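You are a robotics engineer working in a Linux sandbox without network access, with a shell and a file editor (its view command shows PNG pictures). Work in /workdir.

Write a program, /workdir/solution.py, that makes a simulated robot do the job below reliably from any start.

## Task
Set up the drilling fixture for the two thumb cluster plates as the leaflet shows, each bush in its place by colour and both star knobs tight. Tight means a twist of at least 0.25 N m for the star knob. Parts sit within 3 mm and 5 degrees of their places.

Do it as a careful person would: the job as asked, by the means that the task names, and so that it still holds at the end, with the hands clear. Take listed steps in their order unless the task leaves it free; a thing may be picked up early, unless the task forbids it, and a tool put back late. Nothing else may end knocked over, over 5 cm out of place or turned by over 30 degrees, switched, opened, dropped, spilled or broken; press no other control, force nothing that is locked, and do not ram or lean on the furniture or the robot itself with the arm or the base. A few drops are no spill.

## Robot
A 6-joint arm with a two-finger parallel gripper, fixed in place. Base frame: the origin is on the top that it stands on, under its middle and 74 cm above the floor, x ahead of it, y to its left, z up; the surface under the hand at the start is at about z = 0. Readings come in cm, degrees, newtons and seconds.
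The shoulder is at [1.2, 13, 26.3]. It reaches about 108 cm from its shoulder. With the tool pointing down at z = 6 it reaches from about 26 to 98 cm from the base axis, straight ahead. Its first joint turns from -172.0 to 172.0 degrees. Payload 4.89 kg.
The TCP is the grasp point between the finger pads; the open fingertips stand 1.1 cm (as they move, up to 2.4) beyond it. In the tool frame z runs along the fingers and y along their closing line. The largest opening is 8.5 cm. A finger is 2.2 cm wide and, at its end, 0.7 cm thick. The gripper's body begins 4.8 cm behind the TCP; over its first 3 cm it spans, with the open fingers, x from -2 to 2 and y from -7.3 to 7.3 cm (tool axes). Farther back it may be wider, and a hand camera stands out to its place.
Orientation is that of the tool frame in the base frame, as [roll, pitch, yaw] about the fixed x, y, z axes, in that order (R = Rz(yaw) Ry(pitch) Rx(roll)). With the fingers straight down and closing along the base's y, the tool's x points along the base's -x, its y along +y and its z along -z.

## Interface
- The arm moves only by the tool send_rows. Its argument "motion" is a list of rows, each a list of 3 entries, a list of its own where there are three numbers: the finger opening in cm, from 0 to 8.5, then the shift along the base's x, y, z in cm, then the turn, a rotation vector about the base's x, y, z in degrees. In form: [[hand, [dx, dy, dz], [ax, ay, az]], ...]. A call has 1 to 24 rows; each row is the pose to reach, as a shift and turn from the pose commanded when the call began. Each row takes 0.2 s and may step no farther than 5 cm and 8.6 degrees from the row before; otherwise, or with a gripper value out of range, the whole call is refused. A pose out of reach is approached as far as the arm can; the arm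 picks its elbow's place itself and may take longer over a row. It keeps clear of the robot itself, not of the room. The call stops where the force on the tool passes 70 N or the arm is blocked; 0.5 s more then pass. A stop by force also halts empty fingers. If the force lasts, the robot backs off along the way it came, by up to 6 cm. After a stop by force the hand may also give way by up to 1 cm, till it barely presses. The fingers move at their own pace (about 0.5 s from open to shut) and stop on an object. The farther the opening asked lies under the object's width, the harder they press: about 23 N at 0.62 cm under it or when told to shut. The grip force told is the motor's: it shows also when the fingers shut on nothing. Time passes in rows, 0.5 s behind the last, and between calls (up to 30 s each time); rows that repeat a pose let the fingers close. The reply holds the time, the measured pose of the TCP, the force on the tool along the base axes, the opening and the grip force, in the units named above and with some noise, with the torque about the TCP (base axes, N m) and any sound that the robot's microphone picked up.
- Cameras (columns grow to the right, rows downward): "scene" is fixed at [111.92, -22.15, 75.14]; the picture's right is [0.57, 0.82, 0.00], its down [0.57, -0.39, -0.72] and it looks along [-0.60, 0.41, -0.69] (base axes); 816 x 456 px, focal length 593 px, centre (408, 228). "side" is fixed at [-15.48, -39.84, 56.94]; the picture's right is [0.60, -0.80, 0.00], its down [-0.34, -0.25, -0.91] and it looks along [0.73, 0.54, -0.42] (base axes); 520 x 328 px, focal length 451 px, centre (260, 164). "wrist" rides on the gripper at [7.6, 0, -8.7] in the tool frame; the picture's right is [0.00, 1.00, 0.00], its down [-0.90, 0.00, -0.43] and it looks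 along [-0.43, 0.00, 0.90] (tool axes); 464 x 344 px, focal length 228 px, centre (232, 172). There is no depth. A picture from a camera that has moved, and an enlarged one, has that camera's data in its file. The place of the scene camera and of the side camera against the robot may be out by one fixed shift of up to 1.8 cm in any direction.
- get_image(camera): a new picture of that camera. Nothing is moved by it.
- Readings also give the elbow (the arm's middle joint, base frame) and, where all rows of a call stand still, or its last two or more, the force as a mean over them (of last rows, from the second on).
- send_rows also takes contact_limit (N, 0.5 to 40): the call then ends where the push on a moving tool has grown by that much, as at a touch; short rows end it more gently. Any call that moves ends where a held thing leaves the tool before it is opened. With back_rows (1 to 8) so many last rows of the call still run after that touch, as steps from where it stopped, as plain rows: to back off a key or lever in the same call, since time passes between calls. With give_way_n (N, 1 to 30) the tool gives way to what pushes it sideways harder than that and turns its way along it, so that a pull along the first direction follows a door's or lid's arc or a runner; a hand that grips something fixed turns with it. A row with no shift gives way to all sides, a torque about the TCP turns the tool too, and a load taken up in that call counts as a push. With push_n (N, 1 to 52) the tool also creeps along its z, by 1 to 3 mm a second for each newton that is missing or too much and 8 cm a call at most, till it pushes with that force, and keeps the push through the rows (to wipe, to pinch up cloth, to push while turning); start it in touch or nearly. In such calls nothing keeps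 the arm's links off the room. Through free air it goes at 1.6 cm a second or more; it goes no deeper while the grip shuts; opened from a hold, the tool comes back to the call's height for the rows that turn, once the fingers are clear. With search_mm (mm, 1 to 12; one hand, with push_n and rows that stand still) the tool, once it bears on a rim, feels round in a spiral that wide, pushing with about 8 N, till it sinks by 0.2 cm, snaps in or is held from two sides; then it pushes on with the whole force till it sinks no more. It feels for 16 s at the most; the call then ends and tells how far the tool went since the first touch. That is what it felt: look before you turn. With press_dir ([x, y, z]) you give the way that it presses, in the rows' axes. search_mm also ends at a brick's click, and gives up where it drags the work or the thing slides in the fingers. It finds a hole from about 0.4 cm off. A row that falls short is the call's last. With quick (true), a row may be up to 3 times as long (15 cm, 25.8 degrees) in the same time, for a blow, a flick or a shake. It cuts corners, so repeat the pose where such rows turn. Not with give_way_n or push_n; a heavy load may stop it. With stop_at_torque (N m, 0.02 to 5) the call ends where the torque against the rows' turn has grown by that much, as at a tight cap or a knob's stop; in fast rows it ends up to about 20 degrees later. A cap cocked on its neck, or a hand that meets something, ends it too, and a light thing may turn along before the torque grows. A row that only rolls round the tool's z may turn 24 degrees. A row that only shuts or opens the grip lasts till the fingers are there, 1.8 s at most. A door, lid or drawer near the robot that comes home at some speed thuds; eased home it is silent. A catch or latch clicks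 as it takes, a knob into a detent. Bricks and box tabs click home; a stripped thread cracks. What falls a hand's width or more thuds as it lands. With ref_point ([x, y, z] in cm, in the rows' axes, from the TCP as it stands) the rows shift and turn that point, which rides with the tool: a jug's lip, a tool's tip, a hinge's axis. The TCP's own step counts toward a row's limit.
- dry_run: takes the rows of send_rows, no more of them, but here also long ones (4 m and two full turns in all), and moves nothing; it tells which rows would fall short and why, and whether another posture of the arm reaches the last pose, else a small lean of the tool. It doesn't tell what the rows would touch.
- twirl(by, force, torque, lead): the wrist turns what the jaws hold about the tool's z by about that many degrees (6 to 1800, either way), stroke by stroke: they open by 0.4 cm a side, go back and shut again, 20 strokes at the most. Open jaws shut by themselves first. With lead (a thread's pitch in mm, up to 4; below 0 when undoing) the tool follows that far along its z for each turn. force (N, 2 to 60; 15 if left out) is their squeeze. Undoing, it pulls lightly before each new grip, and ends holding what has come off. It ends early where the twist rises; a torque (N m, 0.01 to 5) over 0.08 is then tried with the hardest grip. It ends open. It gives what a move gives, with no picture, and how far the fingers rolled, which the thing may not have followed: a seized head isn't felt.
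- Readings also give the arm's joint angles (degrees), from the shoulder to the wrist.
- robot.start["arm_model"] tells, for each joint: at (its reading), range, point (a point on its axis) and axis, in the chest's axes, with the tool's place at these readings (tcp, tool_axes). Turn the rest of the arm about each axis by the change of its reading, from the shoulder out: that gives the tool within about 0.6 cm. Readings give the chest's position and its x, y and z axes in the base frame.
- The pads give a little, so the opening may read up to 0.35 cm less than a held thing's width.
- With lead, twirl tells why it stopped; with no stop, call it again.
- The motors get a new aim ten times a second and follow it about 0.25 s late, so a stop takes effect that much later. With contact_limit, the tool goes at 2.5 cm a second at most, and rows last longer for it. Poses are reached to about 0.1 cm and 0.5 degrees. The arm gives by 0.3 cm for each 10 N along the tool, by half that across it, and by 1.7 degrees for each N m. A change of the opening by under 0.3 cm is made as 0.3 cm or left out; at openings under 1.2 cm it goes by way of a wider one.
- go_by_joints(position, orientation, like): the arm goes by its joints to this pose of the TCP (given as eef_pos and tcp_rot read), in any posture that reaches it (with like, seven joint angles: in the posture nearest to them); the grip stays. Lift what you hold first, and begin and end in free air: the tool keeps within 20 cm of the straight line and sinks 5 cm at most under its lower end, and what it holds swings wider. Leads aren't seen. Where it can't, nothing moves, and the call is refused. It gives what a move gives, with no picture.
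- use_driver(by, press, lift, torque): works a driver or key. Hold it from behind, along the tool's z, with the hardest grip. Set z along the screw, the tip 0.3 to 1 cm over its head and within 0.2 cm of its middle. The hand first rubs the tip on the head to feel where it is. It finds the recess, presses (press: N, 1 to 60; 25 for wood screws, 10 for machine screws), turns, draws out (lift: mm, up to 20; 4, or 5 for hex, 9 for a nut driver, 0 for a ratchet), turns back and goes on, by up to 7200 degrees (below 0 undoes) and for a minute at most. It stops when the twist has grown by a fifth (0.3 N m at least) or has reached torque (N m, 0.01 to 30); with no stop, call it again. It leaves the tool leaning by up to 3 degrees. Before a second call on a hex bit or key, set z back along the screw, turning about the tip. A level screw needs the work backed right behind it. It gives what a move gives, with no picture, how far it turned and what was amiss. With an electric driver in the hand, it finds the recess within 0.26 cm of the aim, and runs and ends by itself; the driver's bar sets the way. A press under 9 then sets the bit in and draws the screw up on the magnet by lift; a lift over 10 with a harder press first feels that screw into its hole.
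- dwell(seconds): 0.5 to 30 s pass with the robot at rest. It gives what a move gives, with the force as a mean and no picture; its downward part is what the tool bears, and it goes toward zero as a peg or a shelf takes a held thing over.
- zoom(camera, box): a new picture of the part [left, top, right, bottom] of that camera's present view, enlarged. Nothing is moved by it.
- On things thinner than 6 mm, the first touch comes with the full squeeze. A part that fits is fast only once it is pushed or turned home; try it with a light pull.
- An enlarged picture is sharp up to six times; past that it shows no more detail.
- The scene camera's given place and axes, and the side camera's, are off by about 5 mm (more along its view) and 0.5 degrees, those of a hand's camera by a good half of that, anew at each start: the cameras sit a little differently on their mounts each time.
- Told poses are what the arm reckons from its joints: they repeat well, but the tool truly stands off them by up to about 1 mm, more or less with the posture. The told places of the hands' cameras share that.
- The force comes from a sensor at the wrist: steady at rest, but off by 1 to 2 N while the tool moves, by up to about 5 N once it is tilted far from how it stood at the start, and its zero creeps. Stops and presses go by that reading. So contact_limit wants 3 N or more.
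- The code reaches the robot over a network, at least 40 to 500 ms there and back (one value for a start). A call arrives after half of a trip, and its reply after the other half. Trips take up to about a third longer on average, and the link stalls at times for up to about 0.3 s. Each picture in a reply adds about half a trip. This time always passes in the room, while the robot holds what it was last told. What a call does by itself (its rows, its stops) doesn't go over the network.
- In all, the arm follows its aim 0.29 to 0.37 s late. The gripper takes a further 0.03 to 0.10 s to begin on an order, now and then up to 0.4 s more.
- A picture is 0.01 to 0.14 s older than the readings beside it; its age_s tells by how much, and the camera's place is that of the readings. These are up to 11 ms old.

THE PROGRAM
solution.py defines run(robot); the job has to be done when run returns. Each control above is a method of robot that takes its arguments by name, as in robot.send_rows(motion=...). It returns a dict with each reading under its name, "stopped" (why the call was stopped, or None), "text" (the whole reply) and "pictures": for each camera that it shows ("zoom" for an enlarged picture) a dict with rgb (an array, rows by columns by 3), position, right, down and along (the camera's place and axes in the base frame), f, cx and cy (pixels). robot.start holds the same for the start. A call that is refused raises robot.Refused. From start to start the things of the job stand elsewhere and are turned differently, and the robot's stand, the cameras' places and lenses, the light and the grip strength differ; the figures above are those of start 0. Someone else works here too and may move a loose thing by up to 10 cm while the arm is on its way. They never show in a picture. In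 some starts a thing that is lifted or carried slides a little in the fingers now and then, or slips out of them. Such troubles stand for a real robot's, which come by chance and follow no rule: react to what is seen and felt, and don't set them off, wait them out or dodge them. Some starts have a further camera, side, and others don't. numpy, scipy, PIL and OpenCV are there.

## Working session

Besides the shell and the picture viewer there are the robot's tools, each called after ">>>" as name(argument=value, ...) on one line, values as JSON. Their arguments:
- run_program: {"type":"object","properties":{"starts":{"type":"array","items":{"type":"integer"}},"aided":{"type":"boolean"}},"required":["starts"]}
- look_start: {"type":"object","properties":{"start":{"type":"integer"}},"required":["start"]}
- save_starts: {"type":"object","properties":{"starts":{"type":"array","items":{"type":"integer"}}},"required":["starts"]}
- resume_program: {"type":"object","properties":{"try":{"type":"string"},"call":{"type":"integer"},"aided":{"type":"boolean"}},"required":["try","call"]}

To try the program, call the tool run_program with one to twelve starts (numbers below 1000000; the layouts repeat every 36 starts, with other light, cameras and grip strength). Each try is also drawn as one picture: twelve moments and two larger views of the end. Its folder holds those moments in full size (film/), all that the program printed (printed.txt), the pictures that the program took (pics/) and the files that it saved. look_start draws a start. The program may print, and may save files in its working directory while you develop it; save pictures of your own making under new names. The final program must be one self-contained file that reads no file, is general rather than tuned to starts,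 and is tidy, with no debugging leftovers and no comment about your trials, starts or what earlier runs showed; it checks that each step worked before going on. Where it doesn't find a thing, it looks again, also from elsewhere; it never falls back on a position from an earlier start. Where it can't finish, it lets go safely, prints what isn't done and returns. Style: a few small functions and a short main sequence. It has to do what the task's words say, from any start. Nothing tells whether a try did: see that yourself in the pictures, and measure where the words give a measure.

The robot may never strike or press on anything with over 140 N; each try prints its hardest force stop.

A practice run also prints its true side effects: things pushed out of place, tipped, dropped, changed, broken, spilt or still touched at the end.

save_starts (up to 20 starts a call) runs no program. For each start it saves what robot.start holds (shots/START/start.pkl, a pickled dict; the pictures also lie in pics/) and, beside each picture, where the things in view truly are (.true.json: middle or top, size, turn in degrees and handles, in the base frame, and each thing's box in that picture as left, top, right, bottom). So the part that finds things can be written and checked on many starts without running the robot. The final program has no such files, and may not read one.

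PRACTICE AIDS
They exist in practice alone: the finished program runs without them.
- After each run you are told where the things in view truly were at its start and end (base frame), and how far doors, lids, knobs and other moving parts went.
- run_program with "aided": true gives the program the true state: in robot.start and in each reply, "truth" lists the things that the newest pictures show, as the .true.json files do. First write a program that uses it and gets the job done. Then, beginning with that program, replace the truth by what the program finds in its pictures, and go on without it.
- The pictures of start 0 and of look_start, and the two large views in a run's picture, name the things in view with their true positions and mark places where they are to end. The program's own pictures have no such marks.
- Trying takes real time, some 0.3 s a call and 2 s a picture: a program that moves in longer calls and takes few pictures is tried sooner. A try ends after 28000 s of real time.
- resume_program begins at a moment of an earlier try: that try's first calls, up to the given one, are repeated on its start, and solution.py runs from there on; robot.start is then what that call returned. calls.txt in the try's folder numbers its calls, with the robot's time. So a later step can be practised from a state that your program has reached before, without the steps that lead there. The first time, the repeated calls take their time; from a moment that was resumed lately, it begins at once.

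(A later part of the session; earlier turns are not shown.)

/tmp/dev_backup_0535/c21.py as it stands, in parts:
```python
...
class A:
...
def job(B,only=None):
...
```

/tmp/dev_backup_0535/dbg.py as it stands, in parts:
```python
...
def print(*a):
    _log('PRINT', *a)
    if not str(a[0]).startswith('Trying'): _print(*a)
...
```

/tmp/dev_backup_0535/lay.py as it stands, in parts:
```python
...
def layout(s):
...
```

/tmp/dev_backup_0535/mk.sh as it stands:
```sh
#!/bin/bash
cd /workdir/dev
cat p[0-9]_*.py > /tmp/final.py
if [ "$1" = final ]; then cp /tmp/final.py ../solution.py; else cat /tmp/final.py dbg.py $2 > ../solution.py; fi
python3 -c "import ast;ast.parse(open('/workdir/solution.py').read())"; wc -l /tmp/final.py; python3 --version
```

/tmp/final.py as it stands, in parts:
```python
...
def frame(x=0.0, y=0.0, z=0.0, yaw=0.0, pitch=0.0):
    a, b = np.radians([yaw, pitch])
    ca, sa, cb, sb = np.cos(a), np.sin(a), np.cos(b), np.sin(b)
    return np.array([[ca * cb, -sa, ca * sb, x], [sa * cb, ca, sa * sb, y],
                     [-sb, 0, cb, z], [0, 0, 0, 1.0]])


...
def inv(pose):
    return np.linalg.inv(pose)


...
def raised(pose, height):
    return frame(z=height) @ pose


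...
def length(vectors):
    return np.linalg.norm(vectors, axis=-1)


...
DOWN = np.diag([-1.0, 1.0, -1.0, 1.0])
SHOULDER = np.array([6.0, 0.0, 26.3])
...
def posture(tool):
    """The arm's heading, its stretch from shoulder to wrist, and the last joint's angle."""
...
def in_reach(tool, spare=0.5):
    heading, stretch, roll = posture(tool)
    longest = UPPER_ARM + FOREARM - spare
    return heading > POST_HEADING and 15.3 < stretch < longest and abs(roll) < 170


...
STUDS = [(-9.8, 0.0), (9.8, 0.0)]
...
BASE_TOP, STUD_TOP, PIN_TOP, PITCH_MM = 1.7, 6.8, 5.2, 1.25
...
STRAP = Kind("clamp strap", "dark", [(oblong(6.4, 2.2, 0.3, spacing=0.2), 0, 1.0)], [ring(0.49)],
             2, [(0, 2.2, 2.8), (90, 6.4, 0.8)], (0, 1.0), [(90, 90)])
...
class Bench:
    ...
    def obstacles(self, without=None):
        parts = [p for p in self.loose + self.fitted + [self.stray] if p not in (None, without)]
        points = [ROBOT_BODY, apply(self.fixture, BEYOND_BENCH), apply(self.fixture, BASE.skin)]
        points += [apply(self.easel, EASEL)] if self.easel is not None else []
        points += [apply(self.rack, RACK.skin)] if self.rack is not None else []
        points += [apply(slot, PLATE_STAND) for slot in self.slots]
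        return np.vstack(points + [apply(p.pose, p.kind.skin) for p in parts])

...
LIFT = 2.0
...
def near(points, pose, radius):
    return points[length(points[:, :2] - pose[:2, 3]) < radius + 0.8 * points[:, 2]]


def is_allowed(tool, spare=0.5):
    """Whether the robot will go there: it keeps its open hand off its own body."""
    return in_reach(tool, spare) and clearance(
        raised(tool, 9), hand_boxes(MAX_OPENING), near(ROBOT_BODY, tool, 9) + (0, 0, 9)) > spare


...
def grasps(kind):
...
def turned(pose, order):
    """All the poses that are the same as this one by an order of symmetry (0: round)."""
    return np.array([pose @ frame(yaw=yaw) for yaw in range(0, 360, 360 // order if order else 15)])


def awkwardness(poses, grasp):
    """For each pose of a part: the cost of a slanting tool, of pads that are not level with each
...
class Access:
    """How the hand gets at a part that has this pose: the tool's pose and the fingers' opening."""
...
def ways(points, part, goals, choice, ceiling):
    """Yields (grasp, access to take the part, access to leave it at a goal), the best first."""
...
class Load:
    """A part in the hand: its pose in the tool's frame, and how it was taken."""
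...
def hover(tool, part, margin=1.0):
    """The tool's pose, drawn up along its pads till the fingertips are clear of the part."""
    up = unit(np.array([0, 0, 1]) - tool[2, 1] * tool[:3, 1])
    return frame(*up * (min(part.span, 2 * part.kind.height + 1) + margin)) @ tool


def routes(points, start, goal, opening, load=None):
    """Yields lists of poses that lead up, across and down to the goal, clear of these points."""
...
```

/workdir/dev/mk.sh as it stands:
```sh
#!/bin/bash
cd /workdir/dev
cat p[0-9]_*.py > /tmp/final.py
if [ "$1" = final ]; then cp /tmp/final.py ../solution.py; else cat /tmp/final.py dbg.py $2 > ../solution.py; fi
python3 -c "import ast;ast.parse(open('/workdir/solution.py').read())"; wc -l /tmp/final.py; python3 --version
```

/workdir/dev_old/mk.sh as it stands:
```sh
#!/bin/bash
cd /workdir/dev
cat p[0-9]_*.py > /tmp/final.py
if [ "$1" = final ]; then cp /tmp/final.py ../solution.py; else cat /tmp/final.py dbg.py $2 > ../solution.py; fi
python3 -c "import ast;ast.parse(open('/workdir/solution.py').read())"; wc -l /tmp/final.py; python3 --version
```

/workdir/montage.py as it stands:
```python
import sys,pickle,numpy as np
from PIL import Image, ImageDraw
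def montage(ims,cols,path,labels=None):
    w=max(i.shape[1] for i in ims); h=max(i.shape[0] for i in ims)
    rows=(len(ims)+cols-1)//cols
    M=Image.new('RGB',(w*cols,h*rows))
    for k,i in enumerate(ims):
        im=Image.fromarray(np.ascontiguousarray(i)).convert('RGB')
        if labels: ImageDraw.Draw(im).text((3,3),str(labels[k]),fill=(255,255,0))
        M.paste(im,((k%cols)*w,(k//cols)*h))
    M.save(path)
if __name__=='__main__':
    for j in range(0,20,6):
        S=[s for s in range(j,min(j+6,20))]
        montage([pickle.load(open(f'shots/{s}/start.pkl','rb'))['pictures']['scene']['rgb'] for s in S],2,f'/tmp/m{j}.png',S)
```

>>> run_program(starts=[28,29,30,31,32,33,34,35])

```text
start 28: the program ran to its end; ended at 1098 s after 522 calls; force stops 0; side effects: none; picture: runs/035_start28/film.png
truly, at the start (base frame, cm): backing board middle [42.9, 37.7, 0.5], turned -178.0 degrees; thumb cluster plate middle [35.2, 17.5, 1.6], turned 5.0 degrees; thumb cluster plate middle [34.2, 26.6, 1.6], turned 7.0 degrees; drill template middle [67.7, 36.3, 0.5], turned -5.0 degrees; wide drill bush middle [67.1, 9.4, 1.0], turned -126.0 degrees; narrow drill bush middle [75.0, 30.3, 1.0], turned -3.0 degrees; narrow drill bush middle [92.0, 20.3, 1.6], turned 0.0 degrees; wide drill bush middle [79.3, 8.3, 1.0], turned -46.0 degrees; locating pin middle [80.0, 24.7, 3.0], turned 0.0 degrees; clamp strap middle [94.2, 45.2, 0.5], turned -69.0 degrees; clamp washer middle [88.0, 24.7, 2.2], turned 0.0 degrees; locating pin middle [84.0, 24.7, 3.0], turned 0.0 degrees; clamp strap middle [82.9, 37.5, 0.5], turned 107.0 degrees; clamp washer middle [92.0, 24.7, 2.2], turned 0.0 degrees; star knob middle [91.1, 34.9, 1.3], turned 102.0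 degrees; star knob middle [98.0, 36.4, 1.3], turned -128.0 degrees
truly, at the end (base frame, cm): backing board middle [60.1, 23.4, 2.3], turned 0.0 degrees; thumb cluster plate middle [60.1, 23.5, 2.8], turned 0.0 degrees; thumb cluster plate middle [60.1, 23.4, 3.1], turned 0.0 degrees; drill template middle [60.1, 23.5, 3.8], turned 0.0 degrees; wide drill bush middle [56.5, 22.2, 4.3], turned -142.0 degrees; narrow drill bush middle [58.7, 24.8, 4.3], turned -2.0 degrees; narrow drill bush middle [60.8, 22.2, 4.3], turned 45.0 degrees; wide drill bush middle [63.1, 24.8, 4.3], turned -47.0 degrees; locating pin middle [54.4, 24.9, 2.8], turned 0.0 degrees; clamp strap middle [69.8, 23.5, 4.8], turned 0.0 degrees; clamp washer middle [50.2, 23.5, 5.5], turned 14.0 degrees; locating pin middle [65.4, 22.2, 2.8], turned 1.0 degrees; clamp strap middle [50.3, 23.5, 4.8], turned 0.0 degrees; clamp washer middle [69.8, 23.5, 5.5], turned 15.0 degrees; star knob middle [50.2, 23.5, 7.0], turned 58.0 degrees; star knob middle [69.8, 23.5, 7.0], turned -177.0 degrees

start 29: the program ran to its end; ended at 872 s after 455 calls; force stops 0; side effects: none; picture: runs/035_start29/film.png
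truly, at the start (base frame, cm): backing board middle [28.8, -37.0, 0.5], turned -80.0 degrees; thumb cluster plate middle [19.6, -17.1, 1.6], turned -69.0 degrees; thumb cluster plate middle [28.1, -13.6, 1.6], turned -67.0 degrees; drill template middle [31.7, -57.5, 0.5], turned -91.0 degrees; wide drill bush middle [0.8, -64.0, 1.0], turned 99.0 degrees; narrow drill bush middle [7.2, -56.2, 1.0], turned -51.0 degrees; narrow drill bush middle [5.6, -81.9, 1.0], turned 102.0 degrees; wide drill bush middle [11.4, -63.9, 1.0], turned 12.0 degrees; locating pin middle [19.7, -65.0, 3.0], turned -90.0 degrees; clamp strap middle [0.3, -76.0, 0.5], turned -153.0 degrees; clamp washer middle [19.7, -73.0, 2.2], turned -90.0 degrees; locating pin middle [19.7, -69.0, 3.0], turned -90.0 degrees; clamp strap middle [48.1, -78.1, 0.5], turned 2.0 degrees; clamp washer middle [19.7, -77.0, 2.2], turned -90.0 degrees; star knob middle [28.8, -82.7, 1.3], turned -72.0 degrees; star knob middle [33.8, -75.4, 1.3], turned 63.0 degrees
truly, at the end (base frame, cm): backing board middle [18.5, -45.0, 2.2], turned -90.0 degrees; thumb cluster plate middle [18.5, -45.0, 2.8], turned -90.0 degrees; thumb cluster plate middle [18.5, -45.0, 3.1], turned -90.0 degrees; drill template middle [18.4, -45.1, 3.8], turned -90.0 degrees; wide drill bush middle [19.7, -48.1, 4.3], turned 159.0 degrees; narrow drill bush middle [19.7, -43.6, 4.3], turned -27.0 degrees; narrow drill bush middle [17.1, -45.8, 4.3], turned 26.0 degrees; wide drill bush middle [17.1, -41.5, 4.3], turned 86.0 degrees; locating pin middle [19.9, -39.4, 2.8], turned -90.0 degrees; clamp strap middle [18.4, -35.3, 4.8], turned -90.0 degrees; locating pin middle [17.1, -50.4, 2.8], turned -89.0 degrees; clamp strap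 middle [18.5, -54.8, 4.8], turned -90.0 degrees; clamp washer middle [18.5, -54.8, 5.5], turned -90.0 degrees; star knob middle [18.5, -54.8, 7.0], turned -146.0 degrees; star knob middle [18.5, -35.2, 7.0], turned 17.0 degrees; bush stand middle [17.5, -71.0, 1.2], turned -90.0 degrees

start 30: the program ran to its end; ended at 986 s after 485 calls; force stops 0; side effects: none; picture: runs/035_start30/film.png
truly, at the start (base frame, cm): backing board middle [42.8, 5.0, 0.5], turned -19.0 degrees; thumb cluster plate middle [28.3, 22.3, 1.6], turned 9.0 degrees; thumb cluster plate middle [26.7, 31.3, 1.6], turned 11.0 degrees; drill template middle [69.0, 36.0, 0.5], turned -164.0 degrees; wide drill bush middle [73.4, 28.1, 1.0], turned 58.0 degrees; narrow drill bush middle [63.9, 12.8, 1.0], turned -49.0 degrees; narrow drill bush middle [90.8, 6.8, 1.0], turned 15.0 degrees; wide drill bush middle [76.6, 9.3, 1.0], turned -91.0 degrees; locating pin middle [75.0, 24.7, 3.0], turned 0.0 degrees; clamp strap middle [84.3, 46.1, 0.5], turned -86.0 degrees; clamp washer middle [83.0, 24.7, 2.2], turned 0.0 degrees; locating pin middle [79.0, 24.7, 3.0], turned 0.0 degrees; clamp strap middle [70.8, 11.9, 0.5], turned -76.0 degrees; clamp washer middle [87.0, 24.7, 2.2], turned 0.0 degrees; star knob middle [85.0, 32.3, 1.3], turned -13.0 degrees; star knob middle [92.8, 43.2, 1.3], turned -168.0 degrees
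truly, at the end (base frame, cm): backing board middle [55.0, 23.5, 2.2], turned 0.0 degrees; thumb cluster plate middle [54.9, 23.5, 2.8], turned 0.0 degrees; thumb cluster plate middle [54.9, 23.5, 3.1], turned 0.0 degrees; drill template middle [55.0, 23.5, 3.8], turned -1.0 degrees; wide drill bush middle [51.4, 22.3, 4.3], turned -33.0 degrees; narrow drill bush middle [53.6, 24.9, 4.3], turned -33.0 degrees; narrow drill bush middle [55.8, 22.3, 4.3], turned 45.0 degrees; wide drill bush middle [58.0, 24.8, 4.3], turned -92.0 degrees; locating pin middle [49.4, 24.9, 2.8], turned 0.0 degrees; clamp strap middle [64.8, 23.4, 4.8], turned -180.0 degrees; locating pin middle [60.4, 22.2, 2.8], turned 0.0 degrees; clamp strap middle [45.3, 23.5, 4.8], turned 0.0 degrees; clamp washer middle [64.8, 23.5, 5.5], turned 0.0 degrees; star knob middle [45.2, 23.5, 7.0], turned -62.0 degrees; star knob middle [64.8, 23.5, 7.0], turned 125.0 degrees; bush stand middle [81.0, 22.5, 1.2], turned 0.0 degrees

start 31: the program ran to its end; ended at 1102 s after 564 calls; force stops 0; side effects: none; picture: runs/035_start31/film.png
truly, at the start (base frame, cm): backing board middle [49.1, 28.6, 0.5], turned 16.0 degrees; thumb cluster plate middle [28.6, 9.5, 1.6], turned -12.0 degrees; thumb cluster plate middle [30.3, 18.5, 1.6], turned -10.0 degrees; drill template middle [68.3, 29.0, 0.5], turned 5.0 degrees; wide drill bush middle [84.0, 15.3, 1.6], turned 0.0 degrees; narrow drill bush middle [69.9, 4.6, 1.0], turned -133.0 degrees; narrow drill bush middle [92.0, 15.3, 1.6], turned 0.0 degrees; wide drill bush middle [87.4, -1.6, 1.0], turned 70.0 degrees; locating pin middle [80.0, 19.7, 3.0], turned 0.0 degrees; clamp strap middle [80.7, 28.0, 0.5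], turned 63.0 degrees; clamp washer middle [88.0, 19.7, 2.2], turned 0.0 degrees; locating pin middle [84.0, 19.7, 3.0], turned 0.0 degrees; clamp strap middle [71.0, -4.5, 0.5], turned -44.0 degrees; clamp washer middle [92.0, 19.7, 2.2], turned 0.0 degrees; star knob middle [87.5, 29.3, 1.3], turned 162.0 degrees; star knob middle [92.3, 43.7, 1.3], turned 12.0 degrees
truly, at the end (base frame, cm): backing board middle [60.0, 18.6, 2.3], turned 0.0 degrees; thumb cluster plate middle [60.0, 18.6, 3.1], turned 0.0 degrees; thumb cluster plate middle [60.0, 18.5, 2.8], turned 0.0 degrees; drill template middle [60.0, 18.6, 3.8], turned 0.0 degrees; wide drill bush middle [56.5, 17.3, 4.3], turned -15.0 degrees; narrow drill bush middle [58.6, 19.9, 4.3], turned -118.0 degrees; narrow drill bush middle [60.8, 17.4, 4.3], turned 45.0 degrees; wide drill bush middle [63.0, 19.9, 4.3], turned -43.0 degrees; locating pin middle [54.4, 19.9, 2.8], turned 15.0 degrees; clamp strap middle [50.3, 18.5, 4.8], turned 0.0 degrees; clamp washer middle [50.2, 18.5, 5.5], turned 0.0 degrees; locating pin middle [65.4, 17.3, 2.8], turned 0.0 degrees; clamp strap middle [69.7, 18.5, 4.8], turned 0.0 degrees; clamp washer middle [69.8, 18.5, 5.5], turned 1.0 degrees; star knob middle [50.2, 18.5, 7.0], turned 105.0 degrees; star knob middle [69.8, 18.5, 7.0], turned -72.0 degrees
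Trying again: a move was stopped (stopped in row 7: the held thing left the tool; the commanded pose is now the measured one).
Trying again: the gold bush is not in the hand.

start 32: the program ran to its end; ended at 944 s after 454 calls; force stops 0; side effects: none; picture: runs/035_start32/film.png
truly, at the start (base frame, cm): backing board middle [38.4, -34.5, 0.5], turned -76.0 degrees; thumb cluster plate middle [27.2, -10.8, 1.6], turned -68.0 degrees; thumb cluster plate middle [35.7, -7.2, 1.6], turned -66.0 degrees; drill template middle [67.7, -27.4, 0.5], turned 129.0 degrees; wide drill bush middle [56.8, -46.0, 1.0], turned -36.0 degrees; narrow drill bush middle [62.8, -37.7, 1.0], turned -162.0 degrees; narrow drill bush middle [66.6, -56.5, 1.0], turned 70.0 degrees; wide drill bush middle [62.8, -54.0, 1.0], turned -136.0 degrees; locating pin middle [67.0, -39.1, 3.0], turned -45.0 degrees; clamp strap middle [51.4, -41.0, 0.5], turned -118.0 degrees; clamp washer middle [72.6, -44.8, 2.2], turned -45.0 degrees; locating pin middle [69.8, -41.9, 3.0], turned -45.0 degrees; clamp strap middle [77.2, -37.1, 0.5], turned -148.0 degrees; clamp washer middle [75.4, -47.6, 2.2], turned -45.0 degrees; star knob middle [82.9, -39.5, 1.3], turned -57.0 degrees; star knob middle [84.1, -26.9, 1.3], turned -170.0 degrees
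truly, at the end (base frame, cm): backing board middle [51.9, -25.8, 2.2], turned -45.0 degrees; thumb cluster plate middle [51.9, -25.8, 3.1], turned -45.0 degrees; thumb cluster plate middle [51.9, -25.7, 2.8], turned -45.0 degrees; drill template middle [51.9, -25.8, 3.8], turned -45.0 degrees; wide drill bush middle [48.5, -24.1, 4.3], turned -37.0 degrees; narrow drill bush middle [51.9, -23.9, 4.3], turned -147.0 degrees; narrow drill bush middle [51.5, -27.3, 4.3], turned -20.0 degrees; wide drill bush middle [55.0, -27.0, 4.3], turned -121.0 degrees; locating pin middle [49.0, -20.8, 2.8], turned -45.0 degrees; clamp strap middle [45.0, -18.9, 4.8], turned -45.0 degrees; clamp washer middle [45.0, -18.9, 5.5], turned -45.0 degrees; locating pin middle [54.8, -30.5, 2.8], turned -45.0 degrees; clamp strap middle [58.9, -32.8, 4.8], turned 135.0 degrees; clamp washer middle [58.8, -32.7, 5.5], turned -45.0 degrees; star knob middle [58.9, -32.7, 7.0], turned -116.0 degrees; star knob middle [45.0, -18.9, 7.0], turned 122.0 degrees

start 33: the program ran to its end; ended at 1075 s after 548 calls; force stops 0; side effects: none; picture: runs/035_start33/film.png
truly, at the start (base frame, cm): backing board middle [43.6, 35.9, 0.5], turned 10.0 degrees; thumb cluster plate middle [24.2, 24.7, 1.6], turned -9.0 degrees; thumb cluster plate middle [25.4, 33.8, 1.6], turned -7.0 degrees; drill template middle [66.3, 37.5, 0.5], turned -5.0 degrees; wide drill bush middle [79.0, 20.3, 1.6], turned 0.0 degrees; narrow drill bush middle [71.9, 13.3, 1.0], turned -16.0 degrees; narrow drill bush middle [83.0, 33.6, 1.0], turned 75.0 degrees; wide drill bush middle [78.5, 9.3, 1.0], turned 78.0 degrees; locating pin middle [75.0, 24.7, 3.0], turned 0.0 degrees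; clamp strap middle [65.6, 1.1, 0.5], turned 145.0 degrees; clamp washer middle [83.0, 24.7, 2.2], turned 0.0 degrees; locating pin middle [79.0, 24.7, 3.0], turned 0.0 degrees; clamp strap middle [77.3, 33.7, 0.5], turned 93.0 degrees; clamp washer middle [87.0, 24.7, 2.2], turned 0.0 degrees; star knob middle [78.7, 46.0, 1.3], turned 121.0 degrees; star knob middle [85.5, 45.4, 1.3], turned 68.0 degrees
truly, at the end (base frame, cm): backing board middle [55.0, 23.6, 2.2], turned 0.0 degrees; thumb cluster plate middle [55.0, 23.5, 2.8], turned 0.0 degrees; thumb cluster plate middle [55.0, 23.5, 3.1], turned 0.0 degrees; drill template middle [55.0, 23.5, 3.8], turned 1.0 degrees; wide drill bush middle [51.4, 22.2, 4.3], turned -15.0 degrees; narrow drill bush middle [53.6, 24.8, 4.3], turned 3.0 degrees; narrow drill bush middle [55.9, 22.3, 4.3], turned 150.0 degrees; wide drill bush middle [58.0, 24.9, 4.3], turned 78.0 degrees; locating pin middle [49.4, 24.9, 2.8], turned 0.0 degrees; clamp strap middle [45.3, 23.5, 4.8], turned -180.0 degrees; clamp washer middle [45.2, 23.5, 5.5], turned -1.0 degrees; locating pin middle [60.4, 22.2, 2.8], turned 0.0 degrees; clamp strap middle [64.9, 23.6, 4.8], turned 0.0 degrees; clamp washer middle [64.8, 23.5, 5.5], turned 1.0 degrees; star knob middle [45.2, 23.5, 7.0], turned 43.0 degrees; star knob middle [64.8, 23.5, 7.0], turned 21.0 degrees

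start 34: the program ran to its end; ended at 675 s after 522 calls; force stops 0; side effects: none; picture: runs/035_start34/film.png
truly, at the start (base frame, cm): backing board middle [44.6, 27.6, 0.5], turned -6.0 degrees; thumb cluster plate middle [24.9, 11.0, 1.6], turned 13.0 degrees; thumb cluster plate middle [22.6, 19.9, 1.6], turned 15.0 degrees; drill template middle [68.9, 29.9, 0.5], turned 0.0 degrees; wide drill bush middle [75.4, 24.1, 1.0], turned -106.0 degrees; narrow drill bush middle [67.7, -1.7, 1.0], turned -25.0 degrees; narrow drill bush middle [73.9, -5.3, 1.0], turned 24.0 degrees; wide drill bush middle [83.0, 15.3, 1.6], turned 0.0 degrees; locating pin middle [75.0, 19.7, 3.0], turned 0.0 degrees; clamp strap middle [61.9, 4.9, 0.5], turned 119.0 degrees; clamp washer middle [83.0, 19.7, 2.2], turned 0.0 degrees; locating pin middle [79.0, 19.7, 3.0], turned 0.0 degrees; clamp strap middle [86.0, 47.8, 0.5], turned -52.0 degrees; clamp washer middle [87.0, 19.7, 2.2], turned 0.0 degrees; star knob middle [82.2, 29.4, 1.3], turned 56.0 degrees; star knob middle [91.1, 29.0, 1.3], turned 50.0 degrees
truly, at the end (base frame, cm): backing board middle [54.9, 18.6, 2.3], turned 0.0 degrees; thumb cluster plate middle [54.9, 18.5, 2.9], turned 0.0 degrees; thumb cluster plate middle [54.9, 18.6, 3.2], turned 0.0 degrees; drill template middle [54.9, 18.6, 3.8], turned 0.0 degrees; wide drill bush middle [51.3, 17.3, 4.4], turned 163.0 degrees; narrow drill bush middle [53.5, 19.9, 4.4], turned 6.0 degrees; narrow drill bush middle [55.7, 17.3, 4.4], turned 130.0 degrees; wide drill bush middle [57.9, 19.8, 4.4], turned -46.0 degrees; locating pin middle [49.4, 20.0, 2.8], turned 11.0 degrees; clamp strap middle [45.2, 18.6, 4.8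], turned -180.0 degrees; clamp washer middle [83.0, 19.7, 2.2], turned 0.0 degrees; locating pin middle [60.4, 17.2, 2.8], turned 0.0 degrees; clamp strap middle [86.0, 47.8, 0.5], turned -52.0 degrees; clamp washer middle [87.0, 19.7, 2.2], turned 0.0 degrees; star knob middle [82.2, 29.4, 1.3], turned 56.0 degrees; star knob middle [91.1, 29.0, 1.3], turned 50.0 degrees
Trying again: the backing board is no longer where it was.
Stopped: no clamp strap was found that can be taken. Not fitted: clamp strap, clamp washer, clamp washer, star knob, star knob.

start 35: the program ran to its end; ended at 1013 s after 512 calls; force stops 0; side effects: none; picture: runs/035_start35/film.png
truly, at the start (base frame, cm): backing board middle [48.5, 35.0, 0.5], turned 3.0 degrees; thumb cluster plate middle [31.1, 15.1, 1.6], turned 7.0 degrees; thumb cluster plate middle [29.7, 24.2, 1.6], turned 9.0 degrees; drill template middle [71.3, 34.9, 0.5], turned -2.0 degrees; wide drill bush middle [67.1, 3.9, 1.0], turned 178.0 degrees; narrow drill bush middle [75.2, 28.3, 1.0], turned -126.0 degrees; narrow drill bush middle [86.6, 33.2, 1.0], turned -46.0 degrees; wide drill bush middle [79.0, 12.3, 1.0], turned 94.0 degrees; locating pin middle [81.4, 25.1, 3.0], turned 1.0 degrees; clamp strap middle [91.9, 6.7, 0.5], turned -39.0 degrees; clamp washer middle [89.4, 25.2, 2.2], turned 1.0 degrees; locating pin middle [85.4, 25.2, 3.0], turned 1.0 degrees; clamp strap middle [84.7, 50.7, 0.5], turned -150.0 degrees; clamp washer middle [93.4, 25.3, 2.2], turned 1.0 degrees; star knob middle [85.3, 38.5, 1.3], turned -5.0 degrees; star knob middle [94.9, 45.7, 1.3], turned 63.0 degrees
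truly, at the end (base frame, cm): backing board middle [60.0, 23.6, 2.3], turned 0.0 degrees; thumb cluster plate middle [60.0, 23.6, 2.8], turned 0.0 degrees; thumb cluster plate middle [60.0, 23.6, 3.1], turned 0.0 degrees; drill template middle [60.0, 23.6, 3.8], turned 0.0 degrees; wide drill bush middle [56.4, 22.4, 4.3], turned 177.0 degrees; narrow drill bush middle [58.6, 24.9, 4.3], turned -124.0 degrees; narrow drill bush middle [60.8, 22.4, 4.3], turned 0.0 degrees; wide drill bush middle [63.0, 24.9, 4.3], turned 93.0 degrees; locating pin middle [54.4, 25.0, 2.8], turned 1.0 degrees; clamp strap middle [50.2, 23.5, 4.8], turned 0.0 degrees; clamp washer middle [50.2, 23.5, 5.5], turned 0.0 degrees; locating pin middle [65.4, 22.3, 2.8], turned 13.0 degrees; clamp strap middle [69.8, 23.6, 4.8], turned 180.0 degrees; clamp washer middle [69.8, 23.5, 5.5], turned 1.0 degrees; star knob middle [50.2, 23.5, 7.0], turned -74.0 degrees; star knob middle [69.8, 23.5, 7.0], turned 4.0 degrees
Trying again: a move was stopped (stopped in row 4: the held thing left the tool; the commanded pose is now the measured one).
```

View /workdir/runs/035_start34/film.png

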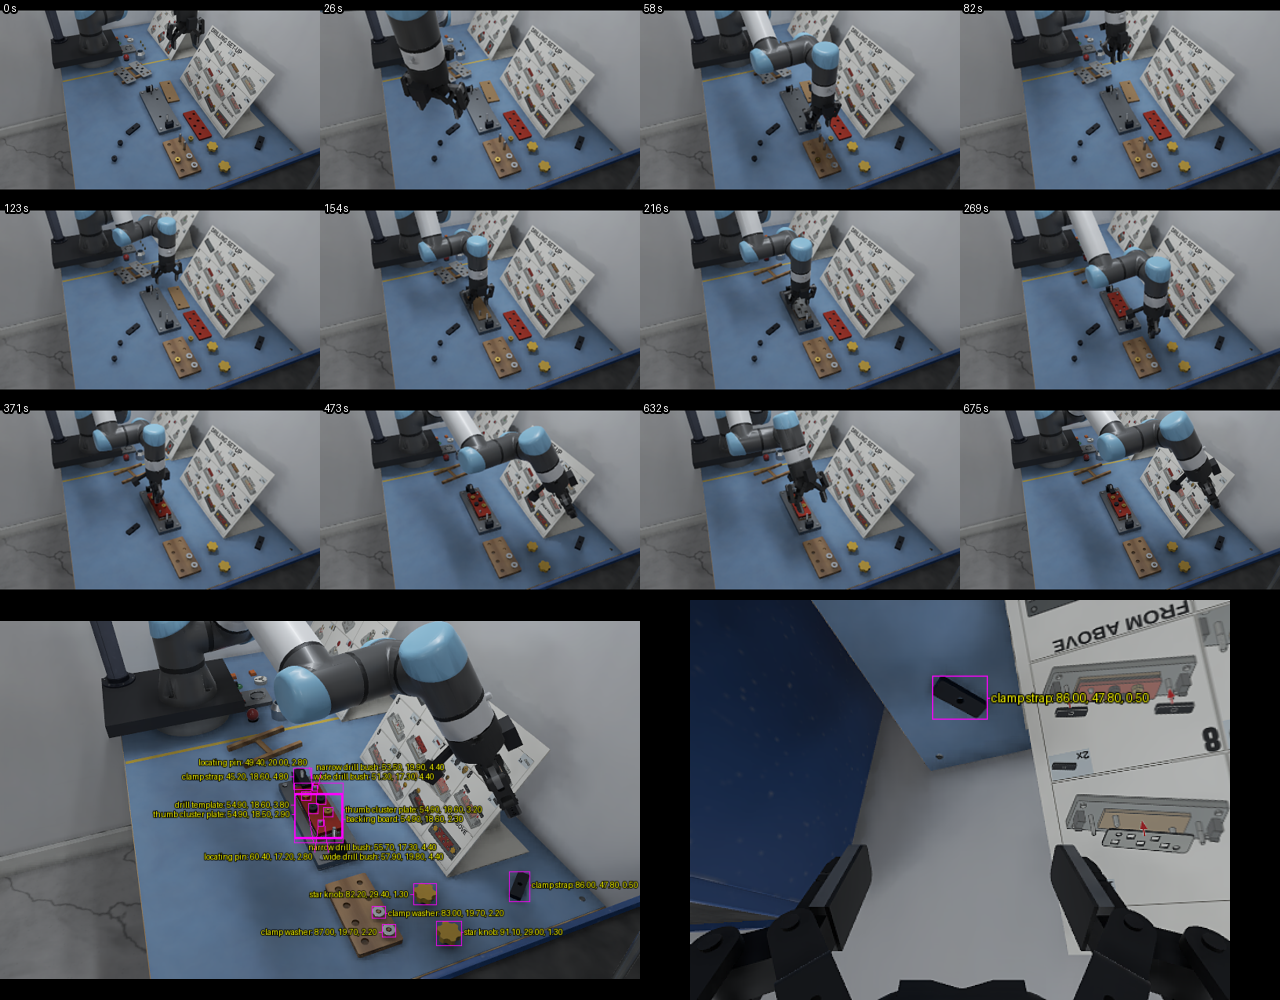

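```bash
cd /workdir; ls runs/035_start34 runs/035_start34/pics | head -150 | tr '\n' ' '; cat dev/devlib.py | head -80
```

```text
runs/035_start34: calls.txt film film.png pics printed.txt solution.py  runs/035_start34/pics: 000_scene.json 000_scene.png 000_side.json 000_side.png 000_wrist.json 000_wrist.png 006_zoom.json 006_zoom.png 007_zoom.json 007_zoom.png 011_zoom.json 011_zoom.png 012_zoom.json 012_zoom.png 016_zoom.json 016_zoom.png 017_zoom.json 017_zoom.png 020_zoom.json 020_zoom.png 021_zoom.json 021_zoom.png 025_zoom.json 025_zoom.png 026_zoom.json 026_zoom.png 029_zoom.json 029_zoom.png 030_zoom.json 030_zoom.png 036_zoom.json 036_zoom.png 037_zoom.json 037_zoom.png 042_zoom.json 042_zoom.png 043_zoom.json 043_zoom.png 047_zoom.json 047_zoom.png 049_zoom.json 049_zoom.png 056_zoom.json 056_zoom.png 062_zoom.json 062_zoom.png 073_zoom.json 073_zoom.png 080_zoom.json 080_zoom.png 086_zoom.json 086_zoom.png 092_zoom.json 092_zoom.png 103_zoom.json 103_zoom.png 110_zoom.json 110_zoom.png 116_zoom.json 116_zoom.png 122_zoom.json 122_zoom.png 130_zoom.json 130_zoom.png 135_zoom.json 135_zoom.png 146_zoom.json 146_zoom.png 153_zoom.json 153_zoom.png 158_zoom.json 158_zoom.png 164_zoom.json 164_zoom.png 175_zoom.json 175_zoom.png 182_zoom.json 182_zoom.png 188_zoom.json 188_zoom.png 193_zoom.json 193_zoom.png 203_zoom.json 203_zoom.png 210_zoom.json 210_zoom.png 215_zoom.json 215_zoom.png 221_zoom.json 221_zoom.png 231_zoom.json 231_zoom.png 237_zoom.json 237_zoom.png 243_zoom.json 243_zoom.png 248_zoom.json 248_zoom.png 258_zoom.json 258_zoom.png 264_zoom.json 264_zoom.png 270_zoom.json 270_zoom.png 275_zoom.json 275_zoom.png 285_zoom.json 285_zoom.png 292_zoom.json 292_zoom.png 297_zoom.json 297_zoom.png 302_zoom.json 302_zoom.png 312_zoom.json 312_zoom.png 318_zoom.json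 318_zoom.png 324_zoom.json 324_zoom.png 329_zoom.json 329_zoom.png 339_zoom.json 339_zoom.png 345_zoom.json 345_zoom.png 358_zoom.json 358_zoom.png 366_zoom.json 366_zoom.png 367_zoom.json 367_zoom.png 370_zoom.json 370_zoom.png 371_zoom.json 371_zoom.png 374_zoom.json 374_zoom.png 375_zoom.json 375_zoom.png 378_zoom.json import pickle,glob,sys,json
sys.path.append('/workdir')
from montage import montage
src=''.join(open(f).read() for f in sorted(glob.glob('/workdir/dev/p[0-9]_*.py')))
open('/tmp/prog.py','w').write(src); sys.path.append('/tmp')
from prog import *
np.set_printoptions(precision=2,suppress=True,linewidth=200)
COL=dict(dark=(0,0,0),grey=(200,200,200),yellow=(255,255,0),red=(255,0,0),wood=(160,100,30),bench=(60,110,200))
def paint(C): return np.clip(sum(C[k][...,None]*np.array(v) for k,v in COL.items()),0,255).astype(np.uint8)
def surveys():
    for f in sorted(glob.glob('/workdir/runs/009*/log.pkl'))+sorted(glob.glob('/workdir/runs/008*/log.pkl')):
        D=pickle.load(open(f,'rb'))
        for l in D['log']: l['P']=Picture(l['pic'],l['w'],np.eye(4))
        D['name']=f.split('/')[-2][9:]; D['S']=[l['P'] for l in D['log'] if l['tag']=='s']; D['bench']=bench_colour(D['S'])
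        yield D
NAMED={'backing board':BOARD,'thumb cluster plate':PLATE,'drill template':TEMPLATE,'clamp strap':STRAP,'clamp washer':WASHER,'locating pin':PIN,'wide drill bush':GOLD_BUSH,'narrow drill bush':BLACK_BUSH,'star knob':KNOB}
def overlay(P,items,gain=1.3):
    im=np.clip(255*(P.rgb/255)**.8*gain/1.3,0,255).astype(np.uint8).copy()
    for kind,pose,col in items:
        pts,_=visible_edges(kind,pose,P)
        for u in P.pixels(apply(pose,pts)):
            if np.isfinite(u).all() and abs(u).max()<2000: cv2.circle(im,tuple(np.round(u*16).astype(int).tolist()),10,col,-1,cv2.LINE_AA,4)
    return im
```

```bash
cd /workdir; cat dev/c21.py; cat runs/035_start34/pics/358_zoom.json; sed -n 350,420p runs/035_start34/calls.txt | awk '{printf "%s:%s ",$1,$4}'
```

```text
from lay import *
import time
BM=np.zeros((228,270),np.float32); BM[25:165,10:260]=1
class A:
    def can_follow(s,*a): return True
def job(B,only=None):
    B.map=type('M',(),dict(classes={'bench':BM},scale=3,points=lambda s,c:apply(B.fixture,np.c_[(c-np.array([134.5,113.5]))/3,0*c[:,0]])))(); B.slots=[p.pose for p in B.loose if p.kind is PLATE]
    out=[]; T=B.fixture; a=A()
    for kind,places,z,entry in LEAFLET:
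        for x,y in places:
            goal=T@frame(x,y,z); t=time.time(); w=None
            parts=sorted([p for p in B.loose if p.kind is kind],key=lambda p:apart(p.pose,T)); a.pose=frame(*T[:2,3],25,bearing(T[:,0]))@DOWN
            for part in parts:
                if only and kind not in only: break
                w=plan(a,B,part,turned(goal,0 if kind is KNOB else kind.order),entry+1.2-z,kind is KNOB,8.0)
                if w: break
            part=part if w else parts[0]; B.loose.remove(part); B.fitted.append(Part(kind,goal))
            if only and kind not in only: continue
            if w:
                ta,le=w; s=tilt_of(ta.tool@DOWN)
                if s>1 or ta.cost+le.cost>3 or time.time()-t>2: out.append(f"{kind.name[:3]} l{s:.0f} t{ta.cost:.1f} p{le.cost:.1f}"+(' %.0fs'%(time.time()-t) if time.time()-t>2 else ''))
            else:
                B.fitted.pop(); B.loose.append(part); r=''
                if kind is PLATE: r='push%s'%[round(tilt_of(f@DOWN)) for f,l in pushes(B,part)]
                for g in waysides(B,part,turned(goal,0 if kind is KNOB else kind.order)):
                    w=plan(a,B,part,g,2.0)
                    if w:
                        w2=plan(a,B,Part(kind,w[1].pose),turned(goal,0 if kind is KNOB else kind.order),entry+1.2-z,kind is KNOB,8.0)
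                        r+=' at %s'%apply(inv(T),w[1].pose[:3,3])[:2].round(0)+' relay l%.0f/%.0f t%.1f tilt%.0f %s'%(tilt_of(w[0].tool@DOWN),tilt_of(w[1].tool@DOWN),w[0].cost,tilt_of(w[1].pose),'ok' if w2 else 'STUCK'); break
                B.loose.remove(part); B.fitted.append(Part(kind,goal))
                out.append(kind.name.upper()+' '+r+' %.0fs'%(time.time()-t))
    return out
if __name__=='__main__':
    for s in map(int,sys.argv[1:]): print(s,' | '.join(job(layout(s))),flush=True)
{"position": [79.56, 29.37, 23.27], "right": [-0.9443, 0.3291, 0.0065], "down": [0.1824, 0.5067, 0.8426], "along": [0.274, 0.7968, -0.5385], "f": 381.7, "cx": 232.0, "cy": 288.6, "age_s": 0.124}350:send_rows 351:send_rows 352:zoom 353:send_rows 354:send_rows 355:send_rows 356:send_rows 357:dry_run 358:send_rows 359:send_rows 360:send_rows 361:zoom 362:send_rows 363:send_rows 364:send_rows 365:send_rows 366:send_rows 367:zoom 368:dry_run 369:dry_run 370:dry_run 371:dry_run 372:dry_run 373:dry_run 374:dry_run 375:dry_run 376:dry_run 377:dry_run 378:send_rows 379:send_rows 380:zoom 381:send_rows 382:dry_run 383:send_rows 384:send_rows 385:dry_run 386:send_rows 387:zoom 388:zoom 389:dry_run 390:send_rows 391:zoom 392:zoom 393:dry_run 394:send_rows 395:zoom 396:zoom 397:dry_run 398:send_rows 399:zoom 400:zoom 401:dry_run 402:send_rows 403:zoom 404:zoom 405:dry_run 406:dry_run 407:dry_run 408:dry_run 409:dry_run 410:dry_run 411:dry_run 412:dry_run 413:dry_run 414:dry_run 415:send_rows 416:send_rows 417:zoom 418:send_rows 419:dry_run 420:send_rows 
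```

```bash
cd /workdir; cat dev/lay.py; cd dev; ./mk.sh dev only.py >/dev/null; cat > only.py <<'E'

LEAFLET = LEAFLET[7:8]
LEAFLET[0] = (STRAP, STUDS, 1.8, STUD_TOP)
_S['verbose'] = True; _S['sim'] = 330
E
./mk.sh dev only.py
```

```text
"""Truth-based benches for offline planning."""
from devlib import *
import os,re
os.chdir('/workdir'); from tr import truth; os.chdir('/workdir/dev')
def _truth(s):
    os.chdir('/workdir'); T=truth(s); os.chdir('/workdir/dev'); return T
def fixture_of(s):
    for f in sorted(glob.glob(f'/workdir/runs/0*_start{s}/log.txt'))[::-1]:
        t=open(f).read(); m=re.search(r' cal \[\s*(\S+)\s+(\S+)\s+\S+\s*\] (\S+)',t); e=re.findall(r'easel \[\s*(\S+)\s+(\S+)',t)
        if m and len(e)>1: return frame(float(m[1]),float(m[2]),0,float(m[3])),(float(e[1][0]),float(e[1][1]))
    E=pickle.load(open('cal.pkl','rb'))
    if str(s) in E: return E[str(s)][0],None
    return None,None
def pose_of(t):
    kind=NAMED[t['name']]
    return kind,stance(kind,np.array(t['centre'],float),t['foot_top_z'][0],t['yaw'],(t['tilt'],0))
def layout(s):
    T=_truth(s); F,e=fixture_of(s)
    parts=[Part(*pose_of(t)) for t in T]
    on=np.array([p.middle for p in parts if p.kind in (PIN,WASHER)]); yaw=[t['yaw'] for t in T if t['name']=='locating pin'][0]
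    if F is None:
        F={18:frame(52,-25.8,0,-45),19:frame(59.9,18.5,0,0)}[s]
    B=Bench(type('C',(),{})(),F); B.loose=parts
    B.easel=F@frame(*(e or (0,19.5)))
    B.rack=frame(*on.mean(0)[:2],0,yaw)@frame(0,-2.2)
    return B
if __name__=='__main__':
    ims=[]
    for s in range(20):
        B=layout(s); im=np.full((330,330,3),255,np.uint8); F=B.fixture
        def px(p): q=apply(inv(F),p); return np.c_[(q[:,0]+60)*3,(50-q[:,1])*3].astype(np.int32)
        def poly(p,c): cv2.polylines(im,[px(p)],True,c,1)
        poly(np.array([(-10.5,-21.5,0),(15.5,-21.5,0),(15.5,13.2,0),(-10.5,13.2,0)]),(0,0,0))
        cv2.circle(im,tuple(px(np.array([[6,0,0]]))[0].tolist()),3,(0,0,0))
        for k,P in [(BASE,F),(RACK,B.rack)]+[(p.kind,p.pose) for p in B.loose]:
            poly(apply(P,np.c_[k.outline,0*k.outline[:,0]]),COL.get(k.colour,(200,150,0)) if k.colour!='grey' else (120,120,120))
        poly(apply(B.easel,[(-21,0,0),(21,0,0)]),(0,150,0))
        cv2.putText(im,f'{s} {F[0,3]:.0f},{F[1,3]:.0f},{bearing(F[:,0]):.0f}',(2,12),0,0.45,(0,0,0)); ims.append(im[:260])
        print(s,F[:2,3].round(1),round(bearing(F[:,0])),'rack',apply(inv(F),B.rack[:3,3])[:2].round(1),'plates',[(apply(inv(F),p.middle)[:2].round(1).tolist(),round(wrap(bearing((inv(F)@p.pose)[:,0])))) for p in B.loose if p.kind is PLATE],[round(wrap(bearing((inv(F)@p.pose)[:,0]))) for p in B.loose if p.kind in(BOARD,TEMPLATE)])
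    cv2.imwrite('/tmp/d.png',np.vstack([np.hstack(ims[i:i+5]) for i in range(0,20,5)])[...,::-1])
1689 /tmp/final.py
Python 3.13.15
```

>>> run_program(starts=[34])

```text
start 34: the program ran to its end; ended at 331 s after 171 calls; force stops 0; side effects: dj strap0 is still touched; picture: runs/036_start34/film.png
truly, at the start (base frame, cm): backing board middle [44.6, 27.6, 0.5], turned -6.0 degrees; thumb cluster plate middle [24.9, 11.0, 1.6], turned 13.0 degrees; thumb cluster plate middle [22.6, 19.9, 1.6], turned 15.0 degrees; drill template middle [68.9, 29.9, 0.5], turned 0.0 degrees; wide drill bush middle [75.4, 24.1, 1.0], turned -106.0 degrees; narrow drill bush middle [67.7, -1.7, 1.0], turned -25.0 degrees; narrow drill bush middle [73.9, -5.3, 1.0], turned 24.0 degrees; wide drill bush middle [83.0, 15.3, 1.6], turned 0.0 degrees; locating pin middle [75.0, 19.7, 3.0], turned 0.0 degrees; clamp strap middle [61.9, 4.9, 0.5], turned 119.0 degrees; clamp washer middle [83.0, 19.7, 2.2], turned 0.0 degrees; locating pin middle [79.0, 19.7, 3.0], turned 0.0 degrees; clamp strap middle [86.0, 47.8, 0.5], turned -52.0 degrees; clamp washer middle [87.0, 19.7, 2.2], turned 0.0 degrees; star knob middle [82.2, 29.4, 1.3], turned 56.0 degrees; star knob middle [91.1, 29.0, 1.3], turned 50.0 degrees
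truly, at the end (base frame, cm): backing board middle [44.6, 27.6, 0.5], turned -6.0 degrees; thumb cluster plate middle [24.9, 11.0, 1.6], turned 13.0 degrees; thumb cluster plate middle [22.6, 19.9, 1.6], turned 15.0 degrees; drill template middle [68.9, 29.9, 0.5], turned 0.0 degrees; wide drill bush middle [75.4, 24.1, 1.0], turned -106.0 degrees; narrow drill bush middle [67.7, -1.7, 1.0], turned -25.0 degrees; narrow drill bush middle [73.9, -5.3, 1.0], turned 24.0 degrees; wide drill bush middle [83.0, 15.3, 1.6], turned 0.0 degrees; locating pin middle [75.0, 19.7, 3.0], turned 0.0 degrees; clamp strap middle [45.2, 18.6, 7.9], turned 180.0 degrees; clamp washer middle [83.0, 19.7, 2.2], turned 0.0 degrees; locating pin middle [79.0, 19.7, 3.0], turned 0.0 degrees; clamp strap middle [86.0, 47.8, 0.5], turned -52.0 degrees; clamp washer middle [87.0, 19.7, 2.2], turned 0.0 degrees; star knob middle [82.2, 29.4, 1.3], turned 56.0 degrees; star knob middle [91.1, 29.0, 1.3], turned 50.0 degrees
, **k); after(r, a, _tm.process_time() - t); return r
  File "solution.py", line 1424, in lower
    arm.glide(tool, step, contact_limit=force)
    ~~~~~~~~~^^^^^^^^^^^^^^^^^^^^^^^^^^^^^^^^^
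  File "solution.py", line 194, in glide
    stopped = self.send(batch, **options)
  File "solution.py", line 180, in send
    return self.call(self.robot.send_rows, motion=self.motion(rows), **options)
           ~~~~~~~~~^^^^^^^^^^^^^^^^^^^^^^^^^^^^^^^^^^^^^^^^^^^^^^^^^^^^^^^^^^^
  File "solution.py", line 175, in call
    return self.read(control(**arguments))
                     ~~~~~~~^^^^^^^^^^^^^
  File "solution.py", line 1706, in g
    if _tm.time() - _T0 > _S.get('wall', 4200) or _S.get('t', 0) > _S.get('sim', 2400): raise RuntimeError('dev guard')
                                                                                        ^^^^^^^^^^^^^^^^^^^^^^^^^^^^^^^
RuntimeError: dev guard

t=331 retries=2 hunts=2 rss=263MB
```

```bash
cd /workdir; grep " cal \| stock " runs/036_start34/log.txt | cut -c1-900; cat tr.py; ls shots | tr '\n' ' '
```

```text
  21.1 c27   stock 17 [('drill template', [14.1, 11.4, 0.0]), ('backing board', [-10.3, 9.1, 0.0]), ('thumb cluster plate', [-32.3, 1.3, 1.4]), ('thumb cluster plate', [-30.0, -7.5, 1.4]), ('star knob', [36.1, 10.5, 0.0]), ('star knob', [27.3, 10.9, 0.0]), ('clamp strap', [31.1, 29.1, 0.0]), ('clamp strap', [6.9, -13.4, 0.0]), ('gold bush', [20.5, 5.5, 0.0]), ('gold bush', [28.1, -3.3, 0.6]), ('black bush', [12.8, -20.2, 0.0]), ('black bush', [19.1, -23.8, 0.0]), ('black bush', [40.5, -8.8, 1.0]), ('clamp washer', [32.1, 1.1, 2.0]), ('clamp washer', [28.1, 1.1, 2.0]), ('locating pin', [20.0, 1.1, 0.6]), ('locating pin', [24.0, 1.1, 0.6])] easel [ 3.17 17.83  0.  ]
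  41.5 c42   cal [54.96 18.53  0.  ] -0.06 [-0.09 -0.19 -0.29] [-0.27  0.04  0.07]
  41.5 c42   stock 16 [('drill template', [13.9, 11.4, 0.0]), ('backing board', [-10.4, 9.1, 0.0]), ('thumb cluster plate', [-32.4, 1.3, 1.4]), ('thumb cluster plate', [-30.1, -7.6, 1.4]), ('star knob', [27.2, 11.0, 0.0]), ('star knob', [36.1, 10.5, 0.0]), ('clamp strap', [31.0, 29.3, 0.0]), ('clamp strap', [6.9, -13.5, 0.0]), ('gold bush', [28.0, -3.2, 0.6]), ('gold bush', [20.4, 5.6, 0.0]), ('black bush', [12.7, -20.2, 0.0]), ('black bush', [18.9, -23.8, 0.0]), ('clamp washer', [32.0, 1.2, 2.0]), ('clamp washer', [28.0, 1.2, 2.0]), ('locating pin', [20.0, 1.2, 0.6]), ('locating pin', [24.0, 1.2, 0.6])] easel [ 3.17 17.83  0.  ]
import json,glob,sys,numpy as np
def truth(s):
    T={}
    for f in glob.glob(f'shots/{s}/pics/*.true.json'):
        for t in json.load(open(f))['things']:
            T[(t['name'],tuple(t['centre']))]=t
    return list(T.values())
if __name__=='__main__':
  for s in range(20):
    T=truth(s)
    print(s,len(T),'; '.join(f"{t['name'].replace('drill ','').replace('clamp ','').replace('thumb cluster ','').replace('locating ','').replace('star ','').replace('backing ','').replace(' bush','')} r{np.hypot(*t['centre'][:2]):.0f} z{t['centre'][2]}"+(f" TILT{t['tilt']} {t['size']}" if t['tilt'] else '') for t in sorted(T,key=lambda t:t['name'])))
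  import collections
  print(collections.Counter((t['name'],tuple(t['size'])) for s in range(20) for t in truth(s)))
  print(set(k for s in range(20) for t in truth(s) for k in t))
0 1 10 11 12 13 14 15 16 17 18 19 2 3 4 5 6 7 8 9 
```

>>> save_starts(starts=[20,21,22,23,24,25,26,27,28,29,30,31,32,33,34,35])

```text
shots/20: start.pkl, pics/000_scene.true.json, pics/000_wrist.true.json, pics/000_side.true.json
shots/21: start.pkl, pics/000_scene.true.json, pics/000_wrist.true.json, pics/000_side.true.json
shots/22: start.pkl, pics/000_scene.true.json, pics/000_wrist.true.json, pics/000_side.true.json
shots/23: start.pkl, pics/000_scene.true.json, pics/000_wrist.true.json, pics/000_side.true.json
shots/24: start.pkl, pics/000_scene.true.json, pics/000_wrist.true.json, pics/000_side.true.json
shots/25: start.pkl, pics/000_scene.true.json, pics/000_wrist.true.json, pics/000_side.true.json
shots/26: start.pkl, pics/000_scene.true.json, pics/000_wrist.true.json, pics/000_side.true.json
shots/27: start.pkl, pics/000_scene.true.json, pics/000_wrist.true.json, pics/000_side.true.json
shots/28: start.pkl, pics/000_scene.true.json, pics/000_wrist.true.json, pics/000_side.true.json
shots/29: start.pkl, pics/000_scene.true.json, pics/000_wrist.true.json, pics/000_side.true.json
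shots/30: start.pkl, pics/000_scene.true.json, pics/000_wrist.true.json, pics/000_side.true.json
shots/31: start.pkl, pics/000_scene.true.json, pics/000_wrist.true.json, pics/000_side.true.json
shots/32: start.pkl, pics/000_scene.true.json, pics/000_wrist.true.json, pics/000_side.true.json
shots/33: start.pkl, pics/000_scene.true.json, pics/000_wrist.true.json, pics/000_side.true.json
shots/34: start.pkl, pics/000_scene.true.json, pics/000_wrist.true.json, pics/000_side.true.json
shots/35: start.pkl, pics/000_scene.true.json, pics/000_wrist.true.json, pics/000_side.true.json
```

```bash
cd /workdir/dev; cat > c31.py <<'E'
from c21 import *
B=layout(34); T=B.fixture
part=[p for p in B.loose if p.kind is STRAP and p.middle[1]>40][0]
goal=T@frame(9.8,0,4.3); goals=turned(goal,2)
pts=B.obstacles(without=part)
print('radius',length((part.middle-SHOULDER)[:2]))
here=near(pts,part.pose,11)
origins=turned(part.pose,2)
n=0
import collections
C=collections.Counter()
for g in grasps(STRAP):
    for o in origins:
        c=awkwardness(o[None],g)[0]
        if c<9:
            tool=o@g.tool
            if not is_allowed(tool): C['reach']+=1
            elif not (is_allowed(raised(tool,LIFT))): C['lift']+=1
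            elif not in_reach(raised(tool,8)): C['rise8']+=1
            else:
                a=Access(o,g,here,c); C['ok' if a.cost<np.inf else 'room']+=1
print(C)
a=A(); a.pose=frame(*T[:2,3],25,0)@DOWN
k=0
for g,take,leave in ways(pts,part,goals,grasps(STRAP),13):
    load=Load(STRAP,inv(g.tool),take)
    come=next(routes(B.obstacles(),a.pose,hover(take.tool,part),take.opening),None)
    carry=next(routes(pts,raised(take.tool,LIFT),raised(leave.tool,3.7),take.width,load),None)
    print(g.style,'%.1f %.1f %.1f'%(g.cost,take.cost,leave.cost),np.round(posture(take.tool),1),come is not None,carry is not None)
    k+=1
    if k>12: break
print(job(layout(34),[STRAP]))
E
timeout 500 python3 c31.py
```

```text
radius 93.19248896772744
Counter({'reach': 2150, 'room': 594, 'rise8': 12})
['CLAMP STRAP  10s']
```

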